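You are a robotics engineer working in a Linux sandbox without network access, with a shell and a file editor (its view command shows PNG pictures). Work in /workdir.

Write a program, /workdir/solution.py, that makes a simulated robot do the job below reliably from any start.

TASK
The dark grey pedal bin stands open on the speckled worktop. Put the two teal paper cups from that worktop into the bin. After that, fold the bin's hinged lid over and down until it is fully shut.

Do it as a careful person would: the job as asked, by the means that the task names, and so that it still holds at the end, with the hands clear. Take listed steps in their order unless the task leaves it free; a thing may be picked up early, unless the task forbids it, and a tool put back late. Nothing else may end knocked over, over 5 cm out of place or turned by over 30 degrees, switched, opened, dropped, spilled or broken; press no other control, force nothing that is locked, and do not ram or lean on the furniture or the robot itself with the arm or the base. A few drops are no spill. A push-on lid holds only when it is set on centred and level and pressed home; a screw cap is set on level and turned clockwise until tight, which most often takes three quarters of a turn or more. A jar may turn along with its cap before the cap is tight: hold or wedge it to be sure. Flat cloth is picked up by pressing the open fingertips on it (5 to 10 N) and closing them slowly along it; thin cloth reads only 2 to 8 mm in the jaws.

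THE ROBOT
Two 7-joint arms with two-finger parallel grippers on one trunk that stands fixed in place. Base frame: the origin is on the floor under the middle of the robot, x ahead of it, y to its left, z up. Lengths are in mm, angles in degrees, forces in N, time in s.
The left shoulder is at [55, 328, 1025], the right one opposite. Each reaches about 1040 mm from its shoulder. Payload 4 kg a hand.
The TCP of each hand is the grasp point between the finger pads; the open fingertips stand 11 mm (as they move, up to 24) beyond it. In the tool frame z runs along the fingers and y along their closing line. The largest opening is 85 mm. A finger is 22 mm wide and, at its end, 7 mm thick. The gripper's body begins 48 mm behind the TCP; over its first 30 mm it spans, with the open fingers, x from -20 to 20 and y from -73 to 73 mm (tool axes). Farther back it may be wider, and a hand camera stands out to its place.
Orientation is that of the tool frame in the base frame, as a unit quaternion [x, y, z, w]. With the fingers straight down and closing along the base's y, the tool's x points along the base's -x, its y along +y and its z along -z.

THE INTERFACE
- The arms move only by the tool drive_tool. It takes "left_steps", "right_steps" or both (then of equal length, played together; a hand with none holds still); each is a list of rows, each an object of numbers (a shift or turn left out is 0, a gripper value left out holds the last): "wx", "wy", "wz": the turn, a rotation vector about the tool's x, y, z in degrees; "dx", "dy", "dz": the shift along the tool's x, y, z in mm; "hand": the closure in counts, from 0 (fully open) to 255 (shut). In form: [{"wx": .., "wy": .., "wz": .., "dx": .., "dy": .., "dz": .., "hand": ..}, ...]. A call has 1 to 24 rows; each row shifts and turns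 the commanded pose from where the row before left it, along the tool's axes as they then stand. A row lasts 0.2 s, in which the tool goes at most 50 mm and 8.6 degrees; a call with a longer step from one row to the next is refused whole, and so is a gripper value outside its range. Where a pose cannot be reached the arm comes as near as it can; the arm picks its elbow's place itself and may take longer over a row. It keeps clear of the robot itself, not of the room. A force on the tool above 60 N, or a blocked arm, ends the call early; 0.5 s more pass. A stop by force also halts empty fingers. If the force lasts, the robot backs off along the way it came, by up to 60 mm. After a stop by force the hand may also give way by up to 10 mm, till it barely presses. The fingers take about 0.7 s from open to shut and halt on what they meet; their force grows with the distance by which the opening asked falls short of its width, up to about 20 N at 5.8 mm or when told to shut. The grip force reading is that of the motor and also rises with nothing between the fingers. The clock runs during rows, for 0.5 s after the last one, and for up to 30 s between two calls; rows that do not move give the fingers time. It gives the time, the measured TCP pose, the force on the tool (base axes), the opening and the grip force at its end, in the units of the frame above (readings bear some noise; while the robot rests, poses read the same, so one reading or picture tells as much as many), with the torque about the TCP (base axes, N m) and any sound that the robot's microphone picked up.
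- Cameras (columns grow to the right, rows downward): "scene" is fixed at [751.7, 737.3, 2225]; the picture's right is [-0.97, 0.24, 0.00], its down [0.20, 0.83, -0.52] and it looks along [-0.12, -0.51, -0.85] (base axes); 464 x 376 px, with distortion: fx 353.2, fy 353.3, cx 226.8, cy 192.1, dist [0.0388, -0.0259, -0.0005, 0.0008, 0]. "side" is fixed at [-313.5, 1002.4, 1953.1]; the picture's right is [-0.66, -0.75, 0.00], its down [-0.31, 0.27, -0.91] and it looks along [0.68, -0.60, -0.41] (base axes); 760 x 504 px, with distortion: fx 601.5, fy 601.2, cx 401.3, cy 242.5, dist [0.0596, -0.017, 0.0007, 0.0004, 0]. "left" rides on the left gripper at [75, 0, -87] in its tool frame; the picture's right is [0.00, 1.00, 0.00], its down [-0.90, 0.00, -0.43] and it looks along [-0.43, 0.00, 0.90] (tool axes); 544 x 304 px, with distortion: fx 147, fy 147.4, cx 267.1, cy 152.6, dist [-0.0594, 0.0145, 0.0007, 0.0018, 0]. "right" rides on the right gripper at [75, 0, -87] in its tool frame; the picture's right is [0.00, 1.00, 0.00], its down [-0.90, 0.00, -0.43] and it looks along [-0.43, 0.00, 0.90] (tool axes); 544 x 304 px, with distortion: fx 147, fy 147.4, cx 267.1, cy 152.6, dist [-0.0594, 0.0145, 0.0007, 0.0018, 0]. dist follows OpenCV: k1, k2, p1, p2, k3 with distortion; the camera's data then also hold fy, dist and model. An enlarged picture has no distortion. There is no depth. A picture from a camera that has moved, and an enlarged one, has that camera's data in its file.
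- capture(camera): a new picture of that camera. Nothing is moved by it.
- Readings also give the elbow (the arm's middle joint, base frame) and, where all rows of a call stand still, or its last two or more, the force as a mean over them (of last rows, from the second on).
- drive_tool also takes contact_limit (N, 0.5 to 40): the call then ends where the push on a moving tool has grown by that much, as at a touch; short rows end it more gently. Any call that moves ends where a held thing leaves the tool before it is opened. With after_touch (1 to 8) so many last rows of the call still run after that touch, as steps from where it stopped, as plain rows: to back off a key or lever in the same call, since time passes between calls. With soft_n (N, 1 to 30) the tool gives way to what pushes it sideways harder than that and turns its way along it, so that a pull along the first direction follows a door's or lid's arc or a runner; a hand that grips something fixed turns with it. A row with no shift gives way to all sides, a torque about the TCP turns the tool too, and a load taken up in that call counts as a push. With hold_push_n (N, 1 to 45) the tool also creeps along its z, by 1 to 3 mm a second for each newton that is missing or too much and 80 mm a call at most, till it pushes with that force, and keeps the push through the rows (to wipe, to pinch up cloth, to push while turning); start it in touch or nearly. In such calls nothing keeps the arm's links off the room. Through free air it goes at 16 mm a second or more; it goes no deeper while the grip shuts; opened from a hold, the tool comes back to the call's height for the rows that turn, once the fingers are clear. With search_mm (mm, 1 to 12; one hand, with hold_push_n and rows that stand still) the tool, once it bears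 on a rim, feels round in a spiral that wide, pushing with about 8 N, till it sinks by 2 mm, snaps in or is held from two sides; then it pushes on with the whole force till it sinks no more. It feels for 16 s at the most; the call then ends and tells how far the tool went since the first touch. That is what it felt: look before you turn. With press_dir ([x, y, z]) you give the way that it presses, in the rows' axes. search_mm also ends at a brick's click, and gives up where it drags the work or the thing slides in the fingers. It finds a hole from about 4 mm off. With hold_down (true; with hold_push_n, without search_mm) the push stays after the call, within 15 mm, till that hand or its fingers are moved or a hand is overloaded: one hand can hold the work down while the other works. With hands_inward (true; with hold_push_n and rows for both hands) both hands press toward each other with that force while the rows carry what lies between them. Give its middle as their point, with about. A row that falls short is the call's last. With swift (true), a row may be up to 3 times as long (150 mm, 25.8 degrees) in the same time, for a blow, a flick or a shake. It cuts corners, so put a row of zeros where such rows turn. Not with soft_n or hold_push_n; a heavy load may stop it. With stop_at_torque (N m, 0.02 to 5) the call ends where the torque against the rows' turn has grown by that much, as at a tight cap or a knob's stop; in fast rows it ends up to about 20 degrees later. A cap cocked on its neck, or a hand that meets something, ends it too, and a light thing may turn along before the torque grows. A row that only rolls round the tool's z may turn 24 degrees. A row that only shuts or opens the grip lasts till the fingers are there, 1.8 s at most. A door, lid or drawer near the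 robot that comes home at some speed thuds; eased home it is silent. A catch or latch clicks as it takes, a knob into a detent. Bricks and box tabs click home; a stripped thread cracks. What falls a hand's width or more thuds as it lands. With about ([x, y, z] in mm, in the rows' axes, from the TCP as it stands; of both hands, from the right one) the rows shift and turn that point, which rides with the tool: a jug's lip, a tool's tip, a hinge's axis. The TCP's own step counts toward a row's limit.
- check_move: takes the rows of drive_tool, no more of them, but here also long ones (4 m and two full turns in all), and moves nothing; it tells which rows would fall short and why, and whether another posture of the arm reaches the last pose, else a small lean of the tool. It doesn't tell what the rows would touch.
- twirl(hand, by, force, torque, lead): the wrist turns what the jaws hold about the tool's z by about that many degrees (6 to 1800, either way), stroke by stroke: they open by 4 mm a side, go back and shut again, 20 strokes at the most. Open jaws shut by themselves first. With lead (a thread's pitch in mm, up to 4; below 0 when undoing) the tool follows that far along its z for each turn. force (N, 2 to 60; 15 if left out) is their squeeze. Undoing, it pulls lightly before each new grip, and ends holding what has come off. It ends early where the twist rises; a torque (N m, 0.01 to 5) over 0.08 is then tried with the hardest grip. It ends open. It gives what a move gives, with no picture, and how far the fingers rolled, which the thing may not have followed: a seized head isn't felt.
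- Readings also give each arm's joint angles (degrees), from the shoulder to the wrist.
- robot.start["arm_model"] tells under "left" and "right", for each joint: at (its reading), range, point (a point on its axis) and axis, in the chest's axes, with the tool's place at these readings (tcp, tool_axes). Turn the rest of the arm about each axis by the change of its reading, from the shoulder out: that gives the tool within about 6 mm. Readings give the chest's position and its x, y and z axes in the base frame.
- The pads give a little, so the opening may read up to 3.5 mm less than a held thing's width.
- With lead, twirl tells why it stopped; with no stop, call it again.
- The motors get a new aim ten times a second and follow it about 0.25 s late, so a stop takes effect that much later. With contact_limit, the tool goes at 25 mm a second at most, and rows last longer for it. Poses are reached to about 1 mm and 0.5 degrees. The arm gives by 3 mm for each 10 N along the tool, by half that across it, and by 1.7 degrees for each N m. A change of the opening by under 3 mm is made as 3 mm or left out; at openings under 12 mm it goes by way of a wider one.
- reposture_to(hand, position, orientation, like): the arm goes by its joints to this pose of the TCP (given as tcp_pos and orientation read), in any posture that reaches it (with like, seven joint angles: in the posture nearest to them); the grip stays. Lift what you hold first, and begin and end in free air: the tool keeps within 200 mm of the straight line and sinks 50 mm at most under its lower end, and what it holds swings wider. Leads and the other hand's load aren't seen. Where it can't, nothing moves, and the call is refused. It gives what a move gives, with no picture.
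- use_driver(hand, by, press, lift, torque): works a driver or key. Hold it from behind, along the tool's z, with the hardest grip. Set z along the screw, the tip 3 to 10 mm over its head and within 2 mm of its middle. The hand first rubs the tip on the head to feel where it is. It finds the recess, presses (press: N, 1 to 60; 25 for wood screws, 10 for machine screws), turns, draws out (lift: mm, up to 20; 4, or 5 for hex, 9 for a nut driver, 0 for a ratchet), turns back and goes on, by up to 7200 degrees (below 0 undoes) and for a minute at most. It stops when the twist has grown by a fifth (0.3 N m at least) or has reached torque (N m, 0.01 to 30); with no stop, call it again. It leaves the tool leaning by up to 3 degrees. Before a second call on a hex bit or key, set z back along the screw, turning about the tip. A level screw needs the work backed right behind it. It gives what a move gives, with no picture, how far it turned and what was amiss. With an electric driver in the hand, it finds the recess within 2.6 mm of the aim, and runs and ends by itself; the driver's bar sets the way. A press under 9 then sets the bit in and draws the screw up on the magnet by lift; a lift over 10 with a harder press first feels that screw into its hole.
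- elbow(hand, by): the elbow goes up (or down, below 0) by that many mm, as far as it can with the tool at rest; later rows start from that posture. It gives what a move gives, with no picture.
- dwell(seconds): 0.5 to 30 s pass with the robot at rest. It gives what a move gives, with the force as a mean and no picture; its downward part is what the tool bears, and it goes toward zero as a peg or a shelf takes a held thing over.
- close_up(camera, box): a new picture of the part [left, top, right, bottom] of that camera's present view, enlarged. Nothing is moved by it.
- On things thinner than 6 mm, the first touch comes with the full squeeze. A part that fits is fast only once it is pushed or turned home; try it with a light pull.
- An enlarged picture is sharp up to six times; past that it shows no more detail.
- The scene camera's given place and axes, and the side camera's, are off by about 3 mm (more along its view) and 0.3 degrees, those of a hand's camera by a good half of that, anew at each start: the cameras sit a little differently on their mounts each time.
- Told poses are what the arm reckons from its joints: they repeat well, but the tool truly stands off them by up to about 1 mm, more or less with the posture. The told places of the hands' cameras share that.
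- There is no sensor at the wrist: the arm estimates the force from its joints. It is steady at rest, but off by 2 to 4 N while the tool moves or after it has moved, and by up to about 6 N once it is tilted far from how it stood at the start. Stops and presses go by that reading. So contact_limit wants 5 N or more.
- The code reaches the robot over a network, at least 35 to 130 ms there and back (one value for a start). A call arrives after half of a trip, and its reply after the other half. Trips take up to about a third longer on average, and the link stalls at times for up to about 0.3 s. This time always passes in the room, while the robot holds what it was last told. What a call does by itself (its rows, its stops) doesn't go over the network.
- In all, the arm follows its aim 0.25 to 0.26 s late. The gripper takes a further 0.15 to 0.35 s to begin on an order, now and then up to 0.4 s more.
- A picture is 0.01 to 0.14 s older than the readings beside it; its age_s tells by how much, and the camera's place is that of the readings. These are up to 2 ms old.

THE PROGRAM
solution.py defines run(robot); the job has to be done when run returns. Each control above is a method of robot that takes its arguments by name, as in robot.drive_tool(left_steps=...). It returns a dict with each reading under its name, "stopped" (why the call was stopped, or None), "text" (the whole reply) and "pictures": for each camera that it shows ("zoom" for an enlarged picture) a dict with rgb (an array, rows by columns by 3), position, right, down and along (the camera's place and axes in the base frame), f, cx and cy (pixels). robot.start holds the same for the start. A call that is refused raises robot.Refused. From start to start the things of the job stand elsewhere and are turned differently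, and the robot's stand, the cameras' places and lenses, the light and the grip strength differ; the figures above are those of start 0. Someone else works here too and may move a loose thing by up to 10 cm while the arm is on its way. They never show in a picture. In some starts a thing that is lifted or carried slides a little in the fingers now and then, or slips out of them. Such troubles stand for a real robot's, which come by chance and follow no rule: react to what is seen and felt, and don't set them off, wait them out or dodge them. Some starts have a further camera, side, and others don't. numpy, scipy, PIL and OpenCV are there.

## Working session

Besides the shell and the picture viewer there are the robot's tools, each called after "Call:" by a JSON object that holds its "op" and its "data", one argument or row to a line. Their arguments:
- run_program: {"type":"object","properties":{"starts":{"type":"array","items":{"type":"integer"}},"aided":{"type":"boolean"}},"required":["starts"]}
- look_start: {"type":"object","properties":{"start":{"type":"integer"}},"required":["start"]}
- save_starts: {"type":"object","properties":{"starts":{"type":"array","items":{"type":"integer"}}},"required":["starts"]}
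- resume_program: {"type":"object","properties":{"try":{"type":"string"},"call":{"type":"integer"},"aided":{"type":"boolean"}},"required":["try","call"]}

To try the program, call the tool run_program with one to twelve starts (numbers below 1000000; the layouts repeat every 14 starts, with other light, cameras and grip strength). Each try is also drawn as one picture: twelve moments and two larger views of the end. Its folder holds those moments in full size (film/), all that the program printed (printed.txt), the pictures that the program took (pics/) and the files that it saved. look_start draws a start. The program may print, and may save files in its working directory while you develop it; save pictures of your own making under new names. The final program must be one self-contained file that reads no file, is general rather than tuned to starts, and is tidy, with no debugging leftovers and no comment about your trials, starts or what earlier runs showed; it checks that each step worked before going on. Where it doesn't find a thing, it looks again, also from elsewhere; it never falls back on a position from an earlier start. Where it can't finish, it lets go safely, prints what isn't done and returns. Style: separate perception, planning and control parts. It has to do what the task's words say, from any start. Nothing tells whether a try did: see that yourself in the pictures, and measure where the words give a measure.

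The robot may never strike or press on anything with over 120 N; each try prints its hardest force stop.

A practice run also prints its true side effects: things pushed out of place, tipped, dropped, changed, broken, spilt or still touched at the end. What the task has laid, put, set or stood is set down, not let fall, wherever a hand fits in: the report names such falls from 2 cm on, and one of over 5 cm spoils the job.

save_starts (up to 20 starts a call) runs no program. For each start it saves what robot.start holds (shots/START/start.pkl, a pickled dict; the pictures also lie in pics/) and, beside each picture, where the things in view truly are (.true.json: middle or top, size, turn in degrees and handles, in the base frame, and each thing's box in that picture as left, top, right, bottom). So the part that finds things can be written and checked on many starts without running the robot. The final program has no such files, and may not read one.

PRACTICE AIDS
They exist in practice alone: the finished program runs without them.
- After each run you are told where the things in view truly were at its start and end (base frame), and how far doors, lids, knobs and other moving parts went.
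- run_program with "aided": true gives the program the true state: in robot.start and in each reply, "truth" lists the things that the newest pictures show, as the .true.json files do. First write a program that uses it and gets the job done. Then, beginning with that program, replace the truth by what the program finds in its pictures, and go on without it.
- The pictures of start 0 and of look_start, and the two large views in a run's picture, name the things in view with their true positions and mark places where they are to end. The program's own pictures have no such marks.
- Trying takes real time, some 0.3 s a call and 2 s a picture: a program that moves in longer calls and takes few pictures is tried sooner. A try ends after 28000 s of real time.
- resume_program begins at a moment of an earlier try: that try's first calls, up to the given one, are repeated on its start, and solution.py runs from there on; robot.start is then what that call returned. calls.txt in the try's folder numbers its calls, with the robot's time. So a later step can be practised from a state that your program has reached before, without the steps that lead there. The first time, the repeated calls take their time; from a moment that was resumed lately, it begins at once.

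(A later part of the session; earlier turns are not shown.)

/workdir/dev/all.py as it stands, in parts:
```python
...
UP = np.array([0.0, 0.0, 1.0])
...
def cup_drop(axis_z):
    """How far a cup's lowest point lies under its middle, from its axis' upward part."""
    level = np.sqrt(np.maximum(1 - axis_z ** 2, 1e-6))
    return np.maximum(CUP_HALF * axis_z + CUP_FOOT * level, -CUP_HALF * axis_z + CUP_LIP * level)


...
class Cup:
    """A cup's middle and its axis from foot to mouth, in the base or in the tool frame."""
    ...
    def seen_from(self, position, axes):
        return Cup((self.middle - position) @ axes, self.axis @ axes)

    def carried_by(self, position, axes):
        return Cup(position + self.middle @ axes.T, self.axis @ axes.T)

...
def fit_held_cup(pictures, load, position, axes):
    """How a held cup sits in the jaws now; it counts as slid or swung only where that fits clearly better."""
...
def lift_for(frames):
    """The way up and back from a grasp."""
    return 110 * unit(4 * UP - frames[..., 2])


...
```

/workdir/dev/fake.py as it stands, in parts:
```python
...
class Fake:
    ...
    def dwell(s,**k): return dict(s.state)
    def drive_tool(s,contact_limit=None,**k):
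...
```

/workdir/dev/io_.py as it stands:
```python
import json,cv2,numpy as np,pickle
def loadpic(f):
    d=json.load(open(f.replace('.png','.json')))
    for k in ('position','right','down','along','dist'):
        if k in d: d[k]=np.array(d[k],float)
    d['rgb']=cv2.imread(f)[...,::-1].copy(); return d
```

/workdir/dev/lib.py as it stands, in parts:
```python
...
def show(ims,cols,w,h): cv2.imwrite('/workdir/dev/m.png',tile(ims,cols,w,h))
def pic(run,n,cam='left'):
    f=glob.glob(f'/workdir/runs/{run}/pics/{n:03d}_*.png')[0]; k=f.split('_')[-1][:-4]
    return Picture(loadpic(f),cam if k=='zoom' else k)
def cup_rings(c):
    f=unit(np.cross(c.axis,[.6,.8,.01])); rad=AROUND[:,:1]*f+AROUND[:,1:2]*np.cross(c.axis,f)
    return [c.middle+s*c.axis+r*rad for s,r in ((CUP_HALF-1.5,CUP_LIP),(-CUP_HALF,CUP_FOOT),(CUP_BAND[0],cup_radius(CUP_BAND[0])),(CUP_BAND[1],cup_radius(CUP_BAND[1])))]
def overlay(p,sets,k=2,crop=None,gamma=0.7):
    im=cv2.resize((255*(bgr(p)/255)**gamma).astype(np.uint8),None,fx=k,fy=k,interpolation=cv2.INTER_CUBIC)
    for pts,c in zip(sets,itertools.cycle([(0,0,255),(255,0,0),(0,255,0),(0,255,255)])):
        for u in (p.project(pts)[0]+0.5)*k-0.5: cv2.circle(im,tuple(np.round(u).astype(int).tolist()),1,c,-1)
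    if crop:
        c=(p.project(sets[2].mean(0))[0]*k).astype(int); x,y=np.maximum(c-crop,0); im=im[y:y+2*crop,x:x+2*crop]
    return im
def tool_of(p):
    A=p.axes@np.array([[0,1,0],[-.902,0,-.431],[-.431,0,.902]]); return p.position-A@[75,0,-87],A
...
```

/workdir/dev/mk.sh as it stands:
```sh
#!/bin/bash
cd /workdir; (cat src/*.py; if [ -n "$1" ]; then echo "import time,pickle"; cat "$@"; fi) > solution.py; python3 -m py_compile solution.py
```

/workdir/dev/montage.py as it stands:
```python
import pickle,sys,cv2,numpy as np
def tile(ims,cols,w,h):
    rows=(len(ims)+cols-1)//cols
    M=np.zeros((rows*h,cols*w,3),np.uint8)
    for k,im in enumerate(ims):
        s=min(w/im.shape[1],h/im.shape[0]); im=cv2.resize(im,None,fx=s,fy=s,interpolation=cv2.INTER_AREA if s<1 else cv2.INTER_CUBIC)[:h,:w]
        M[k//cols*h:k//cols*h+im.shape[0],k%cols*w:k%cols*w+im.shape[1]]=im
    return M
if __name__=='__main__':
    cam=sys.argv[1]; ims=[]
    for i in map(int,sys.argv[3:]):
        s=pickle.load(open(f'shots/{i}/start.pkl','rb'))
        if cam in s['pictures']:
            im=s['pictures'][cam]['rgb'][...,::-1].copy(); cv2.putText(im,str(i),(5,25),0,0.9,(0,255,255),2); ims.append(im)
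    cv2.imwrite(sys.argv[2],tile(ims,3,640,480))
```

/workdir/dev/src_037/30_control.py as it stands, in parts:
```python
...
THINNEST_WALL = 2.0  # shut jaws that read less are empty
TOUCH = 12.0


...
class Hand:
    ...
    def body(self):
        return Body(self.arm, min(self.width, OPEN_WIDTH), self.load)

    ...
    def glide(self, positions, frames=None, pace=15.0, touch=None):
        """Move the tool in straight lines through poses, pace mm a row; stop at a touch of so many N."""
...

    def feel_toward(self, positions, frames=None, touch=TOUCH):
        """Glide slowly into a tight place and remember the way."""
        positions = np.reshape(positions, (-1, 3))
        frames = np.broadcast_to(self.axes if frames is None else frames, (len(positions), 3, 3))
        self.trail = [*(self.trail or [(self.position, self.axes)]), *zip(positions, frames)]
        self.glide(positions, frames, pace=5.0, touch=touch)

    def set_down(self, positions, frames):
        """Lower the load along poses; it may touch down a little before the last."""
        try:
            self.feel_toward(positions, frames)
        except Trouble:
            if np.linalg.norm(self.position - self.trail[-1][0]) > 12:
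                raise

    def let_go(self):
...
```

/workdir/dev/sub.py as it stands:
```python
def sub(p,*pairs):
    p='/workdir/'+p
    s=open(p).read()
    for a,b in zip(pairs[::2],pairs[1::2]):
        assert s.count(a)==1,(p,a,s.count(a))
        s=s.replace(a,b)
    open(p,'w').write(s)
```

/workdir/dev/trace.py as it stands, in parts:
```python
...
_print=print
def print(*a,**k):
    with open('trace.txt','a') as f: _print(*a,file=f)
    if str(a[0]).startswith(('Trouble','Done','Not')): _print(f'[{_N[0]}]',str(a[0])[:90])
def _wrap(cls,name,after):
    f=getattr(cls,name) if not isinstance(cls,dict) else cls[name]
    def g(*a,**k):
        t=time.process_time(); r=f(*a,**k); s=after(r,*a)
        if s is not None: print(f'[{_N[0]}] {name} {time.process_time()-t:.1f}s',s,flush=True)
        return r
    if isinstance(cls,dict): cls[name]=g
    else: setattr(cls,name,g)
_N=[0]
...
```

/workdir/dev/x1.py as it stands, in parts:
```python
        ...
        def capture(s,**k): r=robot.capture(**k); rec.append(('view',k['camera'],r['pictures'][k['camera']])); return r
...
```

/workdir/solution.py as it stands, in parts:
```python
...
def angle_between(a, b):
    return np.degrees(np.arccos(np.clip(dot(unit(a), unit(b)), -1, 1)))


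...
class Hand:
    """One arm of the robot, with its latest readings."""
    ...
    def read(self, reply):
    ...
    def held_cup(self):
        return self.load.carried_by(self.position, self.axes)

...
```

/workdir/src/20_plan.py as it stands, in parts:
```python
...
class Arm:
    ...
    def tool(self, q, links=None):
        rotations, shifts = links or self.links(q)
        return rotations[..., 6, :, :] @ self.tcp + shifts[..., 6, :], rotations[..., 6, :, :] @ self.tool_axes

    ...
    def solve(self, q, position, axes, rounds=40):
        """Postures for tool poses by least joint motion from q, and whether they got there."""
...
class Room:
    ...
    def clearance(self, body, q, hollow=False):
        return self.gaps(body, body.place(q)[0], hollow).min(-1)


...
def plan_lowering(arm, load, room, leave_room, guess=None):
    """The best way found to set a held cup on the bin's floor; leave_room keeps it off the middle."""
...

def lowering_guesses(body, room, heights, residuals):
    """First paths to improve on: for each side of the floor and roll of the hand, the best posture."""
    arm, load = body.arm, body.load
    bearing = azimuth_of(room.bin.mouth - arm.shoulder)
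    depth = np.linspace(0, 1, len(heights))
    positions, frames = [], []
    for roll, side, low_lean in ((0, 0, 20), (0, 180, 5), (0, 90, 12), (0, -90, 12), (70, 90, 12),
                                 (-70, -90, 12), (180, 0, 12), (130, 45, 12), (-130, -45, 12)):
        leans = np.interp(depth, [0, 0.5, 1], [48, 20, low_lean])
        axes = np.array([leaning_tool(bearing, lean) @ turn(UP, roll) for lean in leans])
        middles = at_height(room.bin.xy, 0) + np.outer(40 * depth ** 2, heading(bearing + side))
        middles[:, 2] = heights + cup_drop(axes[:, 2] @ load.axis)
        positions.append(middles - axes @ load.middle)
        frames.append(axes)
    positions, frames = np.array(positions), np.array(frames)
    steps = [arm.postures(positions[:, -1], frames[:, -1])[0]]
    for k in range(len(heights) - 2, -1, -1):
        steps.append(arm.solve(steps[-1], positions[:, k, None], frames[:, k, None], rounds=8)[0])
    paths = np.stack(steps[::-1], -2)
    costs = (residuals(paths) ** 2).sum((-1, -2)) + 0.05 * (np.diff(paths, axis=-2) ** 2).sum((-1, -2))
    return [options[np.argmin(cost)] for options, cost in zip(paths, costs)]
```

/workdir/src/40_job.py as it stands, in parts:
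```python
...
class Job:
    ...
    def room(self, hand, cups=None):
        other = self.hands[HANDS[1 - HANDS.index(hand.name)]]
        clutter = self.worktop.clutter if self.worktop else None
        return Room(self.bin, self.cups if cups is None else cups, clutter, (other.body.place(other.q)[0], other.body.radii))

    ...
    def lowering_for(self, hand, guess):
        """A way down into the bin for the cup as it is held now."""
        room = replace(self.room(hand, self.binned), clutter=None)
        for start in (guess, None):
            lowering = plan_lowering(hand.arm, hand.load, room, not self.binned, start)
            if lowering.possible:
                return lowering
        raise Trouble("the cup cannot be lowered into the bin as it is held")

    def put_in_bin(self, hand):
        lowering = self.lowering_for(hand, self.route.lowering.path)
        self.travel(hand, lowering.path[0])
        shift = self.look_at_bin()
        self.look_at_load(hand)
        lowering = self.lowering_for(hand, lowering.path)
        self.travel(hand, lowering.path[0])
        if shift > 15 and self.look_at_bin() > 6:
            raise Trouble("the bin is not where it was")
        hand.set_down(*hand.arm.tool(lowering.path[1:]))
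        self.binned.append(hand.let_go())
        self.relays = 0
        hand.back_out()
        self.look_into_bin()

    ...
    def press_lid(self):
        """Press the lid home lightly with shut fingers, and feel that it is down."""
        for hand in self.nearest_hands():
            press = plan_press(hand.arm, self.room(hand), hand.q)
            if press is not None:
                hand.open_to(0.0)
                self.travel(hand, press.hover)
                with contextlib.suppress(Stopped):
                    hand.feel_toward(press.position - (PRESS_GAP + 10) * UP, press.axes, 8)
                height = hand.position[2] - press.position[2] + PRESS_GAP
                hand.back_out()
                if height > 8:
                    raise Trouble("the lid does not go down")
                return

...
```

```bash
cd /workdir/dev && cat > t_held3.py <<'EOF'
from lib import *
run='040_start2118'
cup=Cup(np.array([918.8,-84.2,949.]),UP.copy())
p=pic(run,66,'right'); pos,A=tool_of(p)
nominal=load=cup.seen_from(pos-lift_for(A),A)
for n in (66,89):
    p=pic(run,n,'right'); pos,A=tool_of(p); load=fit_held_cup([p],load,pos,A)
s=pickle.load(open('/workdir/runs/041_start2118/state.pkl','rb'))
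pos=np.array(s['right_tcp_pos']); A=Rotation.from_quat(s['right_orientation']).as_matrix()
print('z',np.round(A[:,2],2).tolist())
for l in (nominal,load):
    c=l.carried_by(pos,A); print(c.middle,np.round(c.axis,2).tolist(),'bottom',c.middle[2]-cup_drop(c.axis[2]))
print(s.keys()); print(s.get('truth'))
p=pic('041_start2118',102,'right')
show([overlay(p,cup_rings(load.carried_by(pos,A))[:2],k=3,gamma=0.45)],1,1632,912)
EOF
PYTHONPATH=.:$PYTHONPATH python3 t_held3.py | cut -c1-1500
```

```text
z [0.15, 0.28, -0.95]
[ 573.3 -201.7  998.4] [0.04, -0.91, 0.41] bottom 960.0957559430669
[ 577.9 -208.4  987.7] [-0.02, -0.83, 0.55] bottom 945.65286908751
dict_keys(['stopped', 'text', 'clock', 'left_tcp_pos', 'left_orientation', 'left_ft_force', 'left_ft_torque', 'left_gripper_width', 'left_grasp_force', 'left_joint angles', 'left_elbow', 'right_tcp_pos', 'right_orientation', 'right_ft_force', 'right_ft_torque', 'right_gripper_width', 'right_grasp_force', 'right_joint angles', 'right_elbow', "right joints allow a turn about the tool's z of", 'chest position', 'chest axes', 'stopped in row 13 (right hand)', 'truth', 'arm_model'])
[{'name': 'spare paper cup', 'centre': [577.0, -207.0, 979.0], 'size': [70.0, 69.0, 78.0], 'yaw': 66.0, 'tilt': 49, 'foot_top_z': [920.0, 1038.0]}, {'name': 'pedal bin', 'centre': [583.0, -263.0, 1082.0], 'size': [250.0, 250.0, 345.0], 'yaw': -50.0, 'tilt': 0, 'foot_top_z': [910.0, 1255.0]}, {'name': 'spare paper cup', 'centre': [867.0, 64.0, 949.0], 'size': [70.0, 69.0, 78.0], 'yaw': -146.0, 'tilt': 0, 'foot_top_z': [910.0, 988.0]}, {'name': 'pedal bin lid', 'centre': [696.0, -168.0, 1384.0], 'handles': [[694.0, -169.0, 1520.0]], 'moves': 'turns', 'axis': [-0.64, 0.76, 0.0], 'pivot': [678.0, -183.0, 1259.0], 'now': 94.0, 'shut_open': [0.0, 94.0]}, {'name':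 'pedal', 'centre': [468.0, -360.0, 949.0], 'handles': [[466.0, -362.0, 954.0]], 'moves': 'turns', 'axis': [0.64, -0.76, 0.0], 'pivot': [655.0, -202.0, 946.0], 'now': -0.0, 'shut_open': [0.0, 6.0]}, {'name': 'spirit level', 'centre': [1043.0, -241.0, 936.0], 'size': [450.0, 22.0, 52.0], 'yaw': -135.0, 'tilt': 0, 'foot_top_z': [910.0, 962.0]}]
```

View /workdir/dev/m.png

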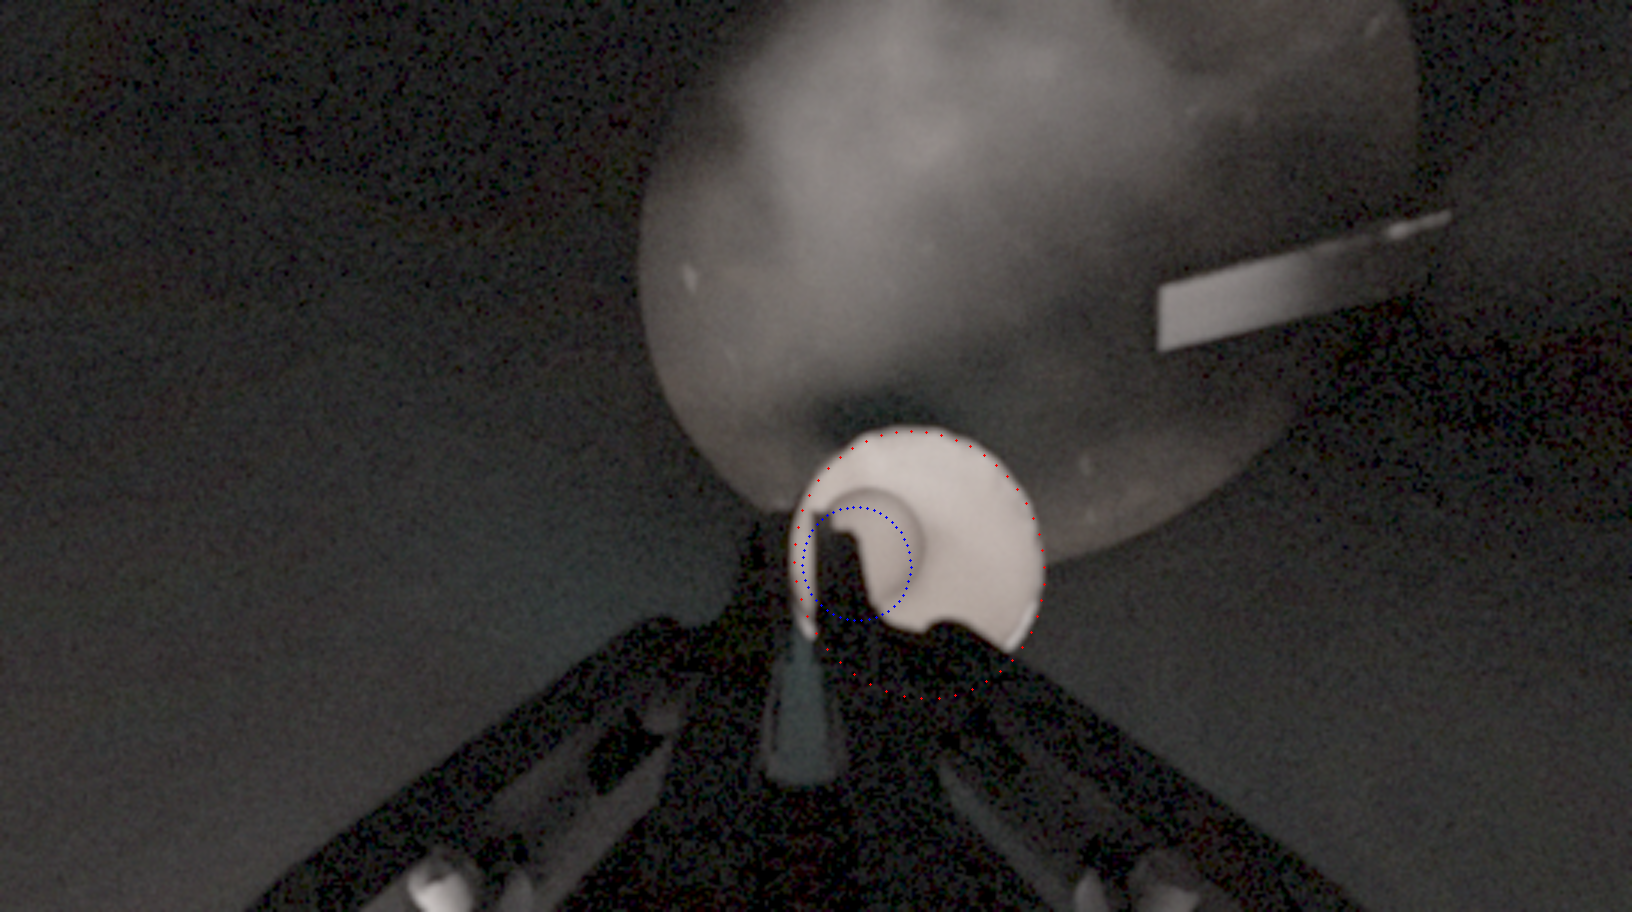

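```bash
cd /workdir && awk 'NR>=247' runs/040_start2101/calls.txt | cut -d' ' -f1,4 | tr '\n' ' '; echo; ls runs/040_start2101/pics/*.png | xargs -n1 basename | tr '\n' ' '
```

```text
247 reposture_to 248 reposture_to 249 reposture_to 250 reposture_to 251 reposture_to 252 capture 253 capture 254 capture 255 capture 256 dwell 257 capture 258 close_up 259 reposture_to 260 reposture_to 261 reposture_to 262 drive_tool 263 drive_tool 264 drive_tool 265 drive_tool 266 drive_tool 267 drive_tool 268 drive_tool 269 reposture_to 270 reposture_to 271 reposture_to 272 reposture_to 273 capture 274 close_up 275 reposture_to 276 reposture_to 277 reposture_to 278 reposture_to 279 reposture_to 280 reposture_to 281 reposture_to 282 reposture_to 283 reposture_to 284 capture 285 capture 286 capture 287 capture 288 close_up 289 close_up 290 close_up 291 close_up 292 close_up 293 close_up 294 reposture_to 295 reposture_to 296 reposture_to 297 reposture_to 298 reposture_to 299 capture 300 close_up 301 drive_tool 302 capture 303 close_up 304 drive_tool 305 drive_tool 306 drive_tool 307 drive_tool 308 capture 309 close_up 310 reposture_to 311 reposture_to 312 reposture_to 313 reposture_to 314 reposture_to 315 reposture_to 316 reposture_to 317 capture 318 close_up 319 drive_tool 320 drive_tool 321 drive_tool 322 drive_tool 323 reposture_to 324 reposture_to 325 reposture_to 326 reposture_to 327 capture 328 capture 329 capture 330 capture 331 close_up 332 close_up 333 close_up 334 close_up 335 close_up 336 close_up 337 reposture_to 338 reposture_to 339 reposture_to 340 reposture_to 341 reposture_to 342 reposture_to 343 capture 344 close_up 345 drive_tool 346 capture 347 close_up 348 drive_tool 349 drive_tool 350 drive_tool 351 drive_tool 352 capture 353 close_up 354 reposture_to 355 reposture_to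 356 reposture_to 357 reposture_to 358 reposture_to 359 reposture_to 360 reposture_to 361 reposture_to 362 reposture_to 363 reposture_to 364 reposture_to 365 reposture_to 366 reposture_to 367 capture 368 capture 369 capture 370 capture 371 capture 372 close_up 373 reposture_to 374 reposture_to 375 reposture_to 376 drive_tool 377 drive_tool 378 drive_tool 379 drive_tool 380 drive_tool 381 drive_tool 382 drive_tool 383 drive_tool 384 drive_tool 385 reposture_to 386 reposture_to 387 capture 388 close_up 389 reposture_to 390 reposture_to 391 reposture_to 392 reposture_to 393 reposture_to 394 reposture_to 395 reposture_to 396 reposture_to 397 reposture_to 398 reposture_to 399 capture 400 capture 401 capture 402 capture 403 drive_tool 404 reposture_to 405 reposture_to 406 reposture_to 407 reposture_to 408 reposture_to 409 reposture_to 410 reposture_to 411 reposture_to 412 capture 413 capture 414 capture 415 capture 416 drive_tool 417 drive_tool 418 drive_tool 419 drive_tool 420 capture 421 capture 422 capture 423 capture 424 drive_tool 425 reposture_to 426 reposture_to 427 elbow 428 reposture_to 429 reposture_to 430 elbow 431 reposture_to 432 reposture_to 433 drive_tool 434 drive_tool 435 reposture_to 436 reposture_to 437 reposture_to 438 reposture_to 439 reposture_to 440 capture 441 capture 442 capture 443 capture 
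000_left.png 000_right.png 000_scene.png 000_side.png 019_left.png 020_right.png 021_scene.png 022_side.png 023_zoom.png 024_zoom.png 025_zoom.png 026_zoom.png 027_zoom.png 028_zoom.png 029_zoom.png 031_zoom.png 032_zoom.png 040_right.png 041_zoom.png 044_right.png 045_zoom.png 051_right.png 052_zoom.png 067_right.png 068_zoom.png 084_left.png 085_right.png 086_scene.png 087_side.png 088_zoom.png 089_zoom.png 090_zoom.png 091_zoom.png 092_zoom.png 093_zoom.png 094_zoom.png 095_zoom.png 102_right.png 103_zoom.png 106_right.png 107_zoom.png 125_right.png 126_zoom.png 132_left.png 133_right.png 134_scene.png 135_side.png 136_zoom.png 137_zoom.png 138_zoom.png 139_zoom.png 140_zoom.png 141_zoom.png 142_zoom.png 143_zoom.png 150_right.png 151_zoom.png 154_right.png 155_zoom.png 160_right.png 161_zoom.png 173_right.png 174_zoom.png 180_left.png 181_right.png 182_scene.png 183_side.png 184_zoom.png 185_zoom.png 186_zoom.png 187_zoom.png 188_zoom.png 189_zoom.png 190_zoom.png 191_zoom.png 199_right.png 200_zoom.png 202_right.png 203_zoom.png 212_right.png 213_zoom.png 224_right.png 225_zoom.png 235_left.png 236_right.png 237_scene.png 238_side.png 239_zoom.png 240_zoom.png 241_zoom.png 242_zoom.png 243_zoom.png 244_zoom.png 245_zoom.png 246_zoom.png 253_right.png 254_zoom.png 256_right.png 257_zoom.png 265_right.png 266_zoom.png 284_left.png 285_right.png 286_scene.png 287_side.png 289_right.png 290_zoom.png 306_right.png 307_zoom.png 318_left.png 319_right.png 320_scene.png 321_side.png 322_zoom.png 323_zoom.png 324_zoom.png 325_zoom.png 326_zoom.png 327_zoom.png 333_left.png 334_zoom.png 337_left.png 338_zoom.png 343_left.png 344_zoom.png 352_left.png 353_zoom.png 363_left.png 364_right.png 365_scene.png 366_side.png 367_zoom.png 368_zoom.png 369_zoom.png 370_zoom.png 371_zoom.png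 372_zoom.png 379_right.png 380_zoom.png 382_right.png 383_zoom.png 389_right.png 390_zoom.png 404_left.png 405_right.png 406_scene.png 407_side.png 408_right.png 409_zoom.png 425_right.png 426_zoom.png 437_left.png 438_right.png 439_scene.png 440_side.png 450_left.png 451_right.png 452_scene.png 453_side.png 458_left.png 459_right.png 460_scene.png 461_side.png 478_left.png 479_right.png 480_scene.png 481_side.png 
```

```bash
cd /workdir && cat > dev/probe.py <<'EOF'
def run(robot):
    def say(tag,s):
        print(tag,s['right_tcp_pos'],s['right_orientation'],s['right_gripper_width'],[(t['centre'],t['tilt']) for t in s.get('truth',[]) if 'cup' in t['name']])
    s=robot.start; say('start',s)
    say('pic',robot.capture(camera='right'))
    robot.drive_tool(right_steps=[{'hand':0 if s['right_gripper_width']>30 else 165}])
    say('open',robot.capture(camera='right'))
    robot.dwell(seconds=1)
    say('later',robot.capture(camera='right'))
EOF
dev/mk.sh dev/probe.py; sed -n 260,268p runs/040_start2101/calls.txt;  sed -n 374,385p runs/040_start2101/calls.txt
```

```text
260 378.7 s reposture_to
261 379.6 s reposture_to
262 385.0 s drive_tool
263 390.4 s drive_tool
264 396.5 s drive_tool
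265 399.4 s drive_tool
266 400.5 s drive_tool
267 405.9 s drive_tool
268 410.6 s drive_tool
374 554.7 s reposture_to
375 555.5 s reposture_to
376 560.8 s drive_tool
377 566.2 s drive_tool
378 571.5 s drive_tool
379 574.1 s drive_tool
380 575.4 s drive_tool
381 580.8 s drive_tool
382 586.1 s drive_tool
383 586.9 s drive_tool
384 588.3 s drive_tool
385 589.4 s reposture_to
```

Call:
{"op": "resume_program", "data": {
  "try": "040_start2101",
  "call": 265,
  "aided": true
}}

```text
start 2101: the program crashed; ended at 399 s after 1 calls; force stops 0; side effects: spare cup is still touched; picture: runs/042_start2101/film.png
truly, at the start (base frame, mm): spare paper cup middle [925.0, 264.0, 949.0], turned -137.0 degrees; pedal bin middle [659.0, -89.0, 1082.0], turned -138.0 degrees; spare paper cup middle [846.0, 177.0, 949.0], turned -5.0 degrees; pedal bin lid middle [759.0, -198.0, 1384.0], turned to 94.0 degrees (shut 0.0, open 94.0); pedal middle [558.0, 22.0, 949.0], turned to -0.0 degrees (shut 0.0, open 6.0)
truly, at the end (base frame, mm): spare paper cup middle [925.0, 264.0, 949.0], turned -137.0 degrees; pedal bin middle [659.0, -89.0, 1082.0], turned -138.0 degrees; spare paper cup middle [633.0, -126.0, 987.0], turned -167.0 degrees; pedal bin lid middle [759.0, -198.0, 1384.0], turned to 94.0 degrees (shut 0.0, open 94.0); pedal middle [558.0, 22.0, 949.0], turned to -0.0 degrees (shut 0.0, open 6.0)
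truly, parts that move: pedal bin lid turns from 0 (shut) to 94 (open) degrees: 94 at the start, 94 to 94 on the way, 94 at the end; pedal turns from 0 (shut) to 6 (open) degrees: -0 at the start, -0 to -0 on the way, -0 at the end
start [635.9, -120.7, 991.0] [0.818, 0.574, 0.03, 0.018] 56.8 [([925.0, 264.0, 949.0], 0), ([633.0, -126.0, 987.0], 103)]
Traceback (most recent call last):
  File "solution.py", line 1759, in run
    say('pic',robot.capture(camera='right'))
    ~~~^^^^^^^^^^^^^^^^^^^^^^^^^^^^^^^^^^^^^
  File "solution.py", line 1757, in say
    print(tag,s['right_tcp_pos'],s['right_orientation'],s['right_gripper_width'],[(t['centre'],t['tilt']) for t in s.get('truth',[]) if 'cup' in t['name']])
              ~^^^^^^^^^^^^^^^^^
KeyError: 'right_tcp_pos'
```

```bash
cd /workdir/dev && cp -r ../src src_040 && cat > e1.py <<'EOF'
from sub import sub
sub('src/20_plan.py','''def lowering_guesses(body''','''def spare_depth(body, room, q):
    """How much farther a hand in the bin can sink from a posture, should its cup not be down yet."""
    position, axes = body.arm.tool(q)
    depths = np.arange(0, 19, 3.0)
    postures, reached = body.arm.solve(q, position - depths[:, None] * UP, axes)
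    clear = reached & (postures[:, 3] > 12) & (room.clearance(body, postures, True) > 5)
    return depths[np.logical_and.accumulate(clear)].max(initial=0.0)


def lowering_guesses(body''')
sub('src/30_control.py','''TOUCH = 12.0
''','''TOUCH, LIGHT_TOUCH = 12.0, 8.0
''','''    def feel_toward(self, positions, frames=None, touch=TOUCH):''','''    def feel_toward(self, positions, frames=None, touch=TOUCH, pace=5.0):''',
'''        self.glide(positions, frames, pace=5.0, touch=touch)''','''        self.glide(positions, frames, pace, touch)''',
'''    def set_down(self, positions, frames):
        """Lower the load along poses; it may touch down a little before the last."""
        try:
            self.feel_toward(positions, frames)
        except Trouble:
            if np.linalg.norm(self.position - self.trail[-1][0]) > 12:
                raise
''','''    def set_down(self, positions, frames, spare=0.0):
        """Lower the load along poses and by up to so many mm more, till it touches down; that may be a little early."""
        end = np.reshape(positions, (-1, 3))[-1]
        try:
            self.feel_toward(positions, frames)
            if spare:
                self.feel_toward(end - spare * UP, touch=LIGHT_TOUCH, pace=1.5)
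        except Trouble:
            if np.linalg.norm(self.position - end) > 22:
                raise
''')
sub('src/40_job.py','''        hand.set_down(*hand.arm.tool(lowering.path[1:]))
''','''        spare = spare_depth(hand.body, self.room(hand, self.binned), lowering.path[-1])
        hand.set_down(*hand.arm.tool(lowering.path[1:]), spare)
''','''press.axes, 8)''','''press.axes, LIGHT_TOUCH)''','''        room = replace(self.room(hand, self.binned), clutter=None)
        for start in (guess, None):
            lowering = plan_lowering(hand.arm, hand.load, room, not self.binned, start)''','''        for start in (guess, None):
            lowering = plan_lowering(hand.arm, hand.load, self.room(hand, self.binned), not self.binned, start)''')
EOF
cat sub.py; PYTHONPATH=.:$PYTHONPATH python3 e1.py; cd ..; diff -r src dev/src_040; grep -n "clutter" src/20_plan.py | head -20
```

```text
def sub(p,*pairs):
    p='/workdir/'+p
    s=open(p).read()
    for a,b in zip(pairs[::2],pairs[1::2]):
        assert s.count(a)==1,(p,a,s.count(a))
        s=s.replace(a,b)
    open(p,'w').write(s)
diff -r src/20_plan.py dev/src_040/20_plan.py
378,386d377
< def spare_depth(body, room, q):
<     """How much farther a hand in the bin can sink from a posture, should its cup not be down yet."""
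<     position, axes = body.arm.tool(q)
<     depths = np.arange(0, 19, 3.0)
<     postures, reached = body.arm.solve(q, position - depths[:, None] * UP, axes)
<     clear = reached & (postures[:, 3] > 12) & (room.clearance(body, postures, True) > 5)
<     return depths[np.logical_and.accumulate(clear)].max(initial=0.0)
< 
< 
diff -r src/30_control.py dev/src_040/30_control.py
7c7
< TOUCH, LIGHT_TOUCH = 12.0, 8.0
---
> TOUCH = 12.0
105c105
<     def feel_toward(self, positions, frames=None, touch=TOUCH, pace=5.0):
---
>     def feel_toward(self, positions, frames=None, touch=TOUCH):
110c110
<         self.glide(positions, frames, pace, touch)
---
>         self.glide(positions, frames, pace=5.0, touch=touch)
112,114c112,113
<     def set_down(self, positions, frames, spare=0.0):
<         """Lower the load along poses and by up to so many mm more, till it touches down; that may be a little early."""
<         end = np.reshape(positions, (-1, 3))[-1]
---
>     def set_down(self, positions, frames):
>         """Lower the load along poses; it may touch down a little before the last."""
117,118d115
<             if spare:
<                 self.feel_toward(end - spare * UP, touch=LIGHT_TOUCH, pace=1.5)
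120c117
<             if np.linalg.norm(self.position - end) > 22:
---
>             if np.linalg.norm(self.position - self.trail[-1][0]) > 12:
diff -r src/40_job.py dev/src_040/40_job.py
175a176
>         room = replace(self.room(hand, self.binned), clutter=None)
177c178
<             lowering = plan_lowering(hand.arm, hand.load, self.room(hand, self.binned), not self.binned, start)
---
>             lowering = plan_lowering(hand.arm, hand.load, room, not self.binned, start)
191,192c192
<         spare = spare_depth(hand.body, self.room(hand, self.binned), lowering.path[-1])
<         hand.set_down(*hand.arm.tool(lowering.path[1:]), spare)
---
>         hand.set_down(*hand.arm.tool(lowering.path[1:]))
239c239
<                     hand.feel_toward(press.position - (PRESS_GAP + 10) * UP, press.axes, LIGHT_TOUCH)
---
>                     hand.feel_toward(press.position - (PRESS_GAP + 10) * UP, press.axes, 8)
186:    clutter: object = None  # maps points to their distance from things on the worktop
213:        if self.clutter is not None and not hollow:
214:            gaps.append(self.clutter(points) - body.radii)
```

```bash
cd /workdir && cat > dev/falls.py <<'EOF'
_TR=[None]
_rd=Hand.read
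def rd(h,reply):
    if reply.get('truth'): _TR[0]=reply['truth']
    h.force=reply.get(f'{h.name}_ft_force'); h.why=reply.get('stopped')
    _rd(h,reply)
Hand.read=rd
def _near(p):
    c=[t for t in _TR[0] or [] if 'cup' in t['name']]
    t=min(c,key=lambda t:np.linalg.norm(np.array(t['centre'])-p),default=None)
    return t and (t['centre'],t['tilt'])
_lg=Hand.let_go
def lg(h):
    p=h.held_cup.middle; a=_near(p); f,why=h.force,h.why
    r=_lg(h); b=_near(p)
    _print(f'[{_N[0]}] let_go model',p,round(float(angle_between(r.axis,UP))),'true',a,'->',b,'force',f,'stop' if why else 'no stop')
    h.last=p
    return r
Hand.let_go=lg
_bo=Hand.back_out
def bo(h):
    _bo(h)
    if getattr(h,'last',None) is not None: _print('      after',_near(h.last)); h.last=None
Hand.back_out=bo
_wrap(G,'spare_depth',lambda r,*a:_print('spare',r))
EOF
dev/mk.sh dev/trace.py dev/falls.py; python3 -c "import ast;ast.parse(open('solution.py').read())"
```

```text
(no output)
```

Call:
{"op": "run_program", "data": {
  "starts": [2101,2118,2100,2106,2108,2109],
  "aided": true
}}

```text
start 2101: the program ran to its end; ended at 872 s after 537 calls; force stops 0; side effects: none; picture: runs/043_start2101/film.png
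truly, at the start (base frame, mm): spare paper cup middle [925.0, 264.0, 949.0], turned -137.0 degrees; pedal bin middle [659.0, -89.0, 1082.0], turned -138.0 degrees; spare paper cup middle [846.0, 177.0, 949.0], turned -5.0 degrees; pedal bin lid middle [759.0, -198.0, 1384.0], turned to 94.0 degrees (shut 0.0, open 94.0); pedal middle [558.0, 22.0, 949.0], turned to -0.0 degrees (shut 0.0, open 6.0)
truly, at the end (base frame, mm): spare paper cup middle [666.0, -44.0, 973.0], turned -162.0 degrees; pedal bin middle [659.0, -89.0, 1082.0], turned -138.0 degrees; spare paper cup middle [629.0, -136.0, 973.0], turned 65.0 degrees; pedal bin lid middle [658.0, -88.0, 1273.0], turned to -0.0 degrees (shut 0.0, open 94.0)
truly, parts that move: pedal bin lid turns from 0 (shut) to 94 (open) degrees: 94 at the start, -0 to 94 on the way, -0 at the end; pedal turns from 0 (shut) to 6 (open) degrees: -0 at the start, -0 to -0 on the way, -0 at the end; top right studio unit drawer slides from 0 (shut) to 475 (open) mm: 0 at the start, 0 to 0 on the way, 0 at the end
[57] Trouble: the right arm stopped: stopped in row 15 (right hand): the held thing left the to
[58] let_go model [ 814.  -379.3  989.1] 0 true ([795.0, -379.0, 949.0], 0) -> ([795.0, -379.0, 949.0], 0) force [-3.3, -2.1, 4.3] stop
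      after ([795.0, -379.0, 949.0], 0)
[103] Trouble: the right arm stopped: stopped (right hand): the held thing left the tool; the co
[104] let_go model [ 726.8 -373.4 1188.9] 8 true ([774.0, -444.0, 940.0], 83) -> ([774.0, -444.0, 940.0], 83) force [-2.8, -1.3, 3.1] stop
      after ([774.0, -444.0, 940.0], 83)
[151] Trouble: the right arm stopped: stopped (right hand): the held thing left the tool; the co
[164] let_go model [ 739.5 -330.7  952.2] 180 true ([739.0, -330.0, 949.0], 180) -> ([739.0, -330.0, 949.0], 180) force [-3.0, -5.5, 6.3] no stop
      after ([739.0, -330.0, 949.0], 180)
spare 9.0
[225] Trouble: the right arm stopped: stopped in row 24 (right hand): the held thing left the to
spare 9.0
[253] let_go model [ 637.6 -127.5  978.2] 166 true ([632.0, -131.0, 976.0], 174) -> ([629.0, -136.0, 973.0], 180) force [-1.7, -1.6, 3.5] no stop
      after ([629.0, -136.0, 973.0], 180)
[306] let_go model [782.2  94.4 957.4] 5 true ([785.0, 95.0, 950.0], 3) -> ([786.0, 95.0, 949.0], 0) force [-0.6, -0.4, 8.6] no stop
      after ([786.0, 95.0, 949.0], 0)
[334] Trouble: the cup is no longer as it was.
[382] let_go model [ 823.4 -360.   956.6] 4 true ([822.0, -362.0, 951.0], 5) -> ([820.0, -364.0, 949.0], 0) force [-4.5, 0.2, 7.4] no stop
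      after ([820.0, -364.0, 949.0], 0)
spare 9.0
[446] let_go model [669.6 -41.6 978.7] 11 true ([669.0, -41.0, 976.0], 7) -> ([666.0, -44.0, 973.0], 0) force [-0.6, -1.8, 2.0] stop
      after ([666.0, -44.0, 973.0], 0)
[474] Trouble: the right arm took another posture than planned.
[494] Trouble: the right arm took another posture than planned.
[537] Done: both cups are in the bin and its lid is shut.

start 2118: the program ran to its end; ended at 383 s after 206 calls; force stops 0; side effects: none; picture: runs/043_start2118/film.png
truly, at the start (base frame, mm): spare paper cup middle [921.0, -83.0, 949.0], turned 142.0 degrees; pedal bin middle [583.0, -263.0, 1082.0], turned -50.0 degrees; spare paper cup middle [867.0, 64.0, 949.0], turned -146.0 degrees; pedal bin lid middle [696.0, -168.0, 1384.0], turned to 94.0 degrees (shut 0.0, open 94.0); pedal middle [468.0, -360.0, 949.0], turned to -0.0 degrees (shut 0.0, open 6.0)
truly, at the end (base frame, mm): spare paper cup middle [583.0, -220.0, 964.0], turned 40.0 degrees; pedal bin middle [583.0, -263.0, 1082.0], turned -50.0 degrees; spare paper cup middle [600.0, -304.0, 964.0], turned 0.0 degrees; pedal bin lid middle [582.0, -264.0, 1273.0], turned to -0.0 degrees (shut 0.0, open 94.0)
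truly, parts that move: pedal bin lid turns from 0 (shut) to 94 (open) degrees: 94 at the start, -0 to 94 on the way, -0 at the end; pedal turns from 0 (shut) to 6 (open) degrees: -0 at the start, -0 to -0 on the way, -0 at the end; top right studio unit drawer slides from 0 (shut) to 475 (open) mm: 0 at the start, 0 to 0 on the way, 0 at the end
spare 15.0
[72] let_go model [ 586.6 -211.5  986.7] 56 true ([581.0, -202.0, 977.0], 57) -> ([577.0, -205.0, 975.0], 62) force [0.6, -5.7, 11.2] no stop
      after ([583.0, -220.0, 964.0], 83)
spare 9.0
[145] let_go model [ 593.8 -323.   984. ] 55 true ([596.0, -323.0, 977.0], 54) -> ([598.0, -318.0, 974.0], 63) force [-0.2, 0.9, 1.8] stop
      after ([600.0, -304.0, 964.0], 83)
[206] Done: both cups are in the bin and its lid is shut.

start 2100: the program ran to its end; ended at 345 s after 187 calls; force stops 0; side effects: none; picture: runs/043_start2100/film.png
truly, at the start (base frame, mm): spare paper cup middle [593.0, 364.0, 949.0], turned 87.0 degrees; pedal bin middle [685.0, 99.0, 1082.0], turned -19.0 degrees; spare paper cup middle [831.0, 493.0, 949.0], turned 9.0 degrees; pedal bin lid middle [734.0, 239.0, 1384.0], turned to 94.0 degrees (shut 0.0, open 94.0); pedal middle [636.0, -43.0, 949.0], turned to -0.0 degrees (shut 0.0, open 6.0)
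truly, at the end (base frame, mm): spare paper cup middle [706.0, 66.0, 973.0], turned 66.0 degrees; pedal bin middle [685.0, 99.0, 1082.0], turned -19.0 degrees; spare paper cup middle [672.0, 155.0, 973.0], turned 60.0 degrees; pedal bin lid middle [685.0, 98.0, 1273.0], turned to -0.0 degrees (shut 0.0, open 94.0)
truly, parts that move: pedal bin lid turns from 0 (shut) to 94 (open) degrees: 94 at the start, -0 to 94 on the way, -0 at the end; pedal turns from 0 (shut) to 6 (open) degrees: -0 at the start, -0 to -0 on the way, -0 at the end; top right studio unit drawer slides from 0 (shut) to 475 (open) mm: 0 at the start, 0 to 0 on the way, 0 at the end; second right studio unit drawer slides from 0 (shut) to 475 (open) mm: 0 at the start, 0 to 0 on the way, 0 at the end
spare 9.0
[66] let_go model [703.2  63.1 975.7] 10 true ([705.0, 62.0, 976.0], 6) -> ([706.0, 66.0, 973.0], 0) force [-0.9, 2.0, 5.0] no stop
      after ([706.0, 66.0, 973.0], 0)
spare 6.0
[129] let_go model [665.6 156.8 987.9] 17 true ([665.0, 158.0, 978.0], 15) -> ([663.0, 151.0, 973.0], 0) force [0.2, 0.8, 1.8] stop
      after ([672.0, 155.0, 973.0], 0)
[187] Done: both cups are in the bin and its lid is shut.

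start 2106: the program ran to its end; ended at 321 s after 173 calls; force stops 0; side effects: none; picture: runs/043_start2106/film.png
truly, at the start (base frame, mm): spare paper cup middle [711.0, -107.0, 949.0], turned -144.0 degrees; pedal bin middle [624.0, -573.0, 1082.0], turned -38.0 degrees; spare paper cup middle [760.0, -286.0, 949.0], turned 79.0 degrees; pedal bin lid middle [715.0, -456.0, 1384.0], turned to 94.0 degrees (shut 0.0, open 94.0); pedal middle [531.0, -691.0, 949.0], turned to -0.0 degrees (shut 0.0, open 6.0)
truly, at the end (base frame, mm): spare paper cup middle [619.0, -535.0, 973.0], turned -177.0 degrees; pedal bin middle [624.0, -573.0, 1082.0], turned -38.0 degrees; spare paper cup middle [667.0, -609.0, 973.0], turned 34.0 degrees; pedal bin lid middle [623.0, -574.0, 1273.0], turned to -0.0 degrees (shut 0.0, open 94.0)
truly, parts that move: pedal bin lid turns from 0 (shut) to 94 (open) degrees: 94 at the start, -0 to 94 on the way, -0 at the end; pedal turns from 0 (shut) to 6 (open) degrees: -0 at the start, -0 to -0 on the way, -0 at the end; top right studio unit drawer slides from 0 (shut) to 475 (open) mm: 0 at the start, 0 to 0 on the way, 0 at the end
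spare 9.0
[64] let_go model [ 616.7 -530.4  985.2] 11 true ([617.0, -529.0, 978.0], 12) -> ([619.0, -535.0, 973.0], 0) force [-0.2, -1.4, 1.6] stop
      after ([619.0, -535.0, 973.0], 0)
spare 9.0
[128] let_go model [ 668.3 -597.8  985.7] 7 true ([671.0, -602.0, 978.0], 13) -> ([667.0, -609.0, 973.0], 0) force [-0.6, -1.5, 2.7] stop
      after ([667.0, -609.0, 973.0], 0)
[173] Done: both cups are in the bin and its lid is shut.

start 2108: the program ran to its end; ended at 413 s after 238 calls; force stops 0; side effects: none; picture: runs/043_start2108/film.png
truly, at the start (base frame, mm): spare paper cup middle [838.0, 302.0, 949.0], turned -82.0 degrees; pedal bin middle [671.0, -275.0, 1082.0], turned -168.0 degrees; spare paper cup middle [665.0, 345.0, 949.0], turned 158.0 degrees; pedal bin lid middle [702.0, -420.0, 1384.0], turned to 94.0 degrees (shut 0.0, open 94.0); pedal middle [640.0, -128.0, 949.0], turned to -0.0 degrees (shut 0.0, open 6.0)
truly, at the end (base frame, mm): spare paper cup middle [690.0, -244.0, 973.0], turned -71.0 degrees; pedal bin middle [671.0, -275.0, 1082.0], turned -168.0 degrees; spare paper cup middle [649.0, -325.0, 964.0], turned 156.0 degrees; pedal bin lid middle [671.0, -274.0, 1273.0], turned to -0.0 degrees (shut 0.0, open 94.0)
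truly, parts that move: pedal bin lid turns from 0 (shut) to 94 (open) degrees: 94 at the start, -0 to 94 on the way, -0 at the end; pedal turns from 0 (shut) to 6 (open) degrees: -0 at the start, -0 to -0 on the way, -0 at the end; top right studio unit drawer slides from 0 (shut) to 475 (open) mm: 0 at the start, 0 to 0 on the way, 0 at the end; second right studio unit drawer slides from 0 (shut) to 475 (open) mm: 0 at the start, 0 to 0 on the way, 0 at the end
spare 6.0
[76] let_go model [ 640.5 -321.2  981.3] 56 true ([639.0, -330.0, 976.0], 59) -> ([634.0, -328.0, 974.0], 63) force [-0.7, 0.6, 7.8] no stop
      after ([649.0, -325.0, 964.0], 83)
[133] let_go model [629.4  21.7 949.8] 0 true ([630.0, 20.0, 951.0], 1) -> ([630.0, 20.0, 949.0], 0) force [0.3, 0.5, -0.8] no stop
      after ([630.0, 20.0, 949.0], 0)
spare 12.0
[188] let_go model [ 688.2 -240.3  980.8] 10 true ([687.0, -241.0, 977.0], 9) -> ([691.0, -245.0, 973.0], 0) force [-1.3, 0.1, -0.1] stop
      after ([690.0, -244.0, 973.0], 0)
[238] Done: both cups are in the bin and its lid is shut.

start 2109: the program ran to its end; ended at 378 s after 214 calls; force stops 0; side effects: none; picture: runs/043_start2109/film.png
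truly, at the start (base frame, mm): spare paper cup middle [649.0, 667.0, 949.0], turned -117.0 degrees; pedal bin middle [680.0, 130.0, 1082.0], turned -11.0 degrees; spare paper cup middle [653.0, 433.0, 949.0], turned 78.0 degrees; pedal bin lid middle [707.0, 275.0, 1384.0], turned to 94.0 degrees (shut 0.0, open 94.0)
truly, at the end (base frame, mm): spare paper cup middle [619.0, 127.0, 973.0], turned 150.0 degrees; pedal bin middle [680.0, 130.0, 1082.0], turned -11.0 degrees; spare paper cup middle [708.0, 97.0, 973.0], turned 31.0 degrees; pedal bin lid middle [680.0, 129.0, 1273.0], turned to -0.0 degrees (shut 0.0, open 94.0)
truly, parts that move: pedal bin lid turns from 0 (shut) to 94 (open) degrees: 94 at the start, -0 to 94 on the way, -0 at the end; pedal turns from 0 (shut) to 6 (open) degrees: -0 at the start, -0 to -0 on the way, -0 at the end; top right studio unit drawer slides from 0 (shut) to 475 (open) mm: 0 at the start, 0 to 0 on the way, 0 at the end; second right studio unit drawer slides from 0 (shut) to 475 (open) mm: 0 at the start, 0 to 0 on the way, 0 at the end
spare 9.0
[61] let_go model [704.2  94.1 977.5] 9 true ([704.0, 93.0, 976.0], 8) -> ([708.0, 97.0, 973.0], 0) force [0.9, -0.5, 1.0] stop
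      after ([708.0, 97.0, 973.0], 0)
[96] Trouble: the left arm stopped: stopped in row 12 (left hand): the held thing left the tool
[97] let_go model [ 643.8  662.7 1047. ] 0 true ([659.0, 685.0, 949.0], 0) -> ([659.0, 685.0, 949.0], 0) force [1.1, -0.6, 1.6] stop
      after ([659.0, 685.0, 949.0], 0)
spare 15.0
[165] let_go model [622.8 120.  979.5] 11 true ([621.0, 121.0, 977.0], 9) -> ([619.0, 127.0, 973.0], 0) force [0.9, -0.7, 2.9] stop
      after ([619.0, 127.0, 973.0], 0)
[214] Done: both cups are in the bin and its lid is shut.
```

```bash
cd /workdir && awk -F'[][]' '$2>=446' runs/043_start2101/trace.txt | cut -c1-200; awk '$1>=455' runs/043_start2101/calls.txt | cut -d' ' -f1,4 | tr '\n' ' '; grep -c "hop x[23]" runs/043_*/trace.txt
```

```text
[454] cups_in_bin 2.6s [[631.0, -136.0, -1.0], [668.0, -44.0, 1.0]]
[467] look_at_bin 2.1s [661.4 -89.9] -47.5 lid 93
[467] plan_folding 8.7s right 32
[474]  hop x3 [105.7 -66.4  56.9  92.6  24.4  21.7  40.7] got [ 93.7 -40.2  86.6  93.  -67.2  39.1 112. ]
[477]  hop x3 [ 88.5 -39.3  73.   90.5 -45.5  47.7  84.9] got [ 88.1 -38.8  73.4  90.6 -46.4  48.   85.4]
[485] look_at_bin 2.8s [661.4 -90.2] -47.5 lid 93
[485] plan_folding 7.7s right 33
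[494]  hop x3 [ -65.    61.2 -120.5   91.4   26.8   23.7   41.8] got [ -73.9   45.1 -102.3   91.3  -41.2   28.2   97.4]
[505] look_at_bin 1.7s [661.1 -90.2] -47.5 lid 93
[505] plan_folding 8.2s right 29
[513] look_at_bin 2.0s [660.2 -91.1] -47.5 lid 93
[517] ['heard: thud']
[522] look_at_bin 2.9s [663.5 -86.6] -47.5 lid 1
[526]  hop x3 [123.6 -40.8  46.5 111.  101.8  57.8  -9.6] got [124.5 -41.5  46.2 111.1 102.2  58.7  -9.3]
[537] look_at_bin 1.5s [661.1 -85.7] -47.5 lid 0
455 reposture_to 456 reposture_to 457 reposture_to 458 reposture_to 459 reposture_to 460 reposture_to 461 reposture_to 462 reposture_to 463 reposture_to 464 capture 465 capture 466 capture 467 capture 468 drive_tool 469 reposture_to 470 reposture_to 471 reposture_to 472 reposture_to 473 reposture_to 474 reposture_to 475 reposture_to 476 reposture_to 477 elbow 478 reposture_to 479 reposture_to 480 reposture_to 481 reposture_to 482 capture 483 capture 484 capture 485 capture 486 reposture_to 487 reposture_to 488 reposture_to 489 reposture_to 490 reposture_to 491 reposture_to 492 reposture_to 493 reposture_to 494 reposture_to 495 reposture_to 496 reposture_to 497 reposture_to 498 reposture_to 499 reposture_to 500 reposture_to 501 reposture_to 502 capture 503 capture 504 capture 505 capture 506 reposture_to 507 reposture_to 508 reposture_to 509 reposture_to 510 capture 511 capture 512 capture 513 capture 514 drive_tool 515 drive_tool 516 drive_tool 517 drive_tool 518 drive_tool 519 capture 520 capture 521 capture 522 capture 523 drive_tool 524 reposture_to 525 reposture_to 526 elbow 527 reposture_to 528 reposture_to 529 drive_tool 530 drive_tool 531 reposture_to 532 reposture_to 533 reposture_to 534 capture 535 capture 536 capture 537 capture runs/043_start2100/trace.txt:1
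runs/043_start2101/trace.txt:4
runs/043_start2106/trace.txt:0
runs/043_start2108/trace.txt:1
runs/043_start2109/trace.txt:1
runs/043_start2118/trace.txt:0
```

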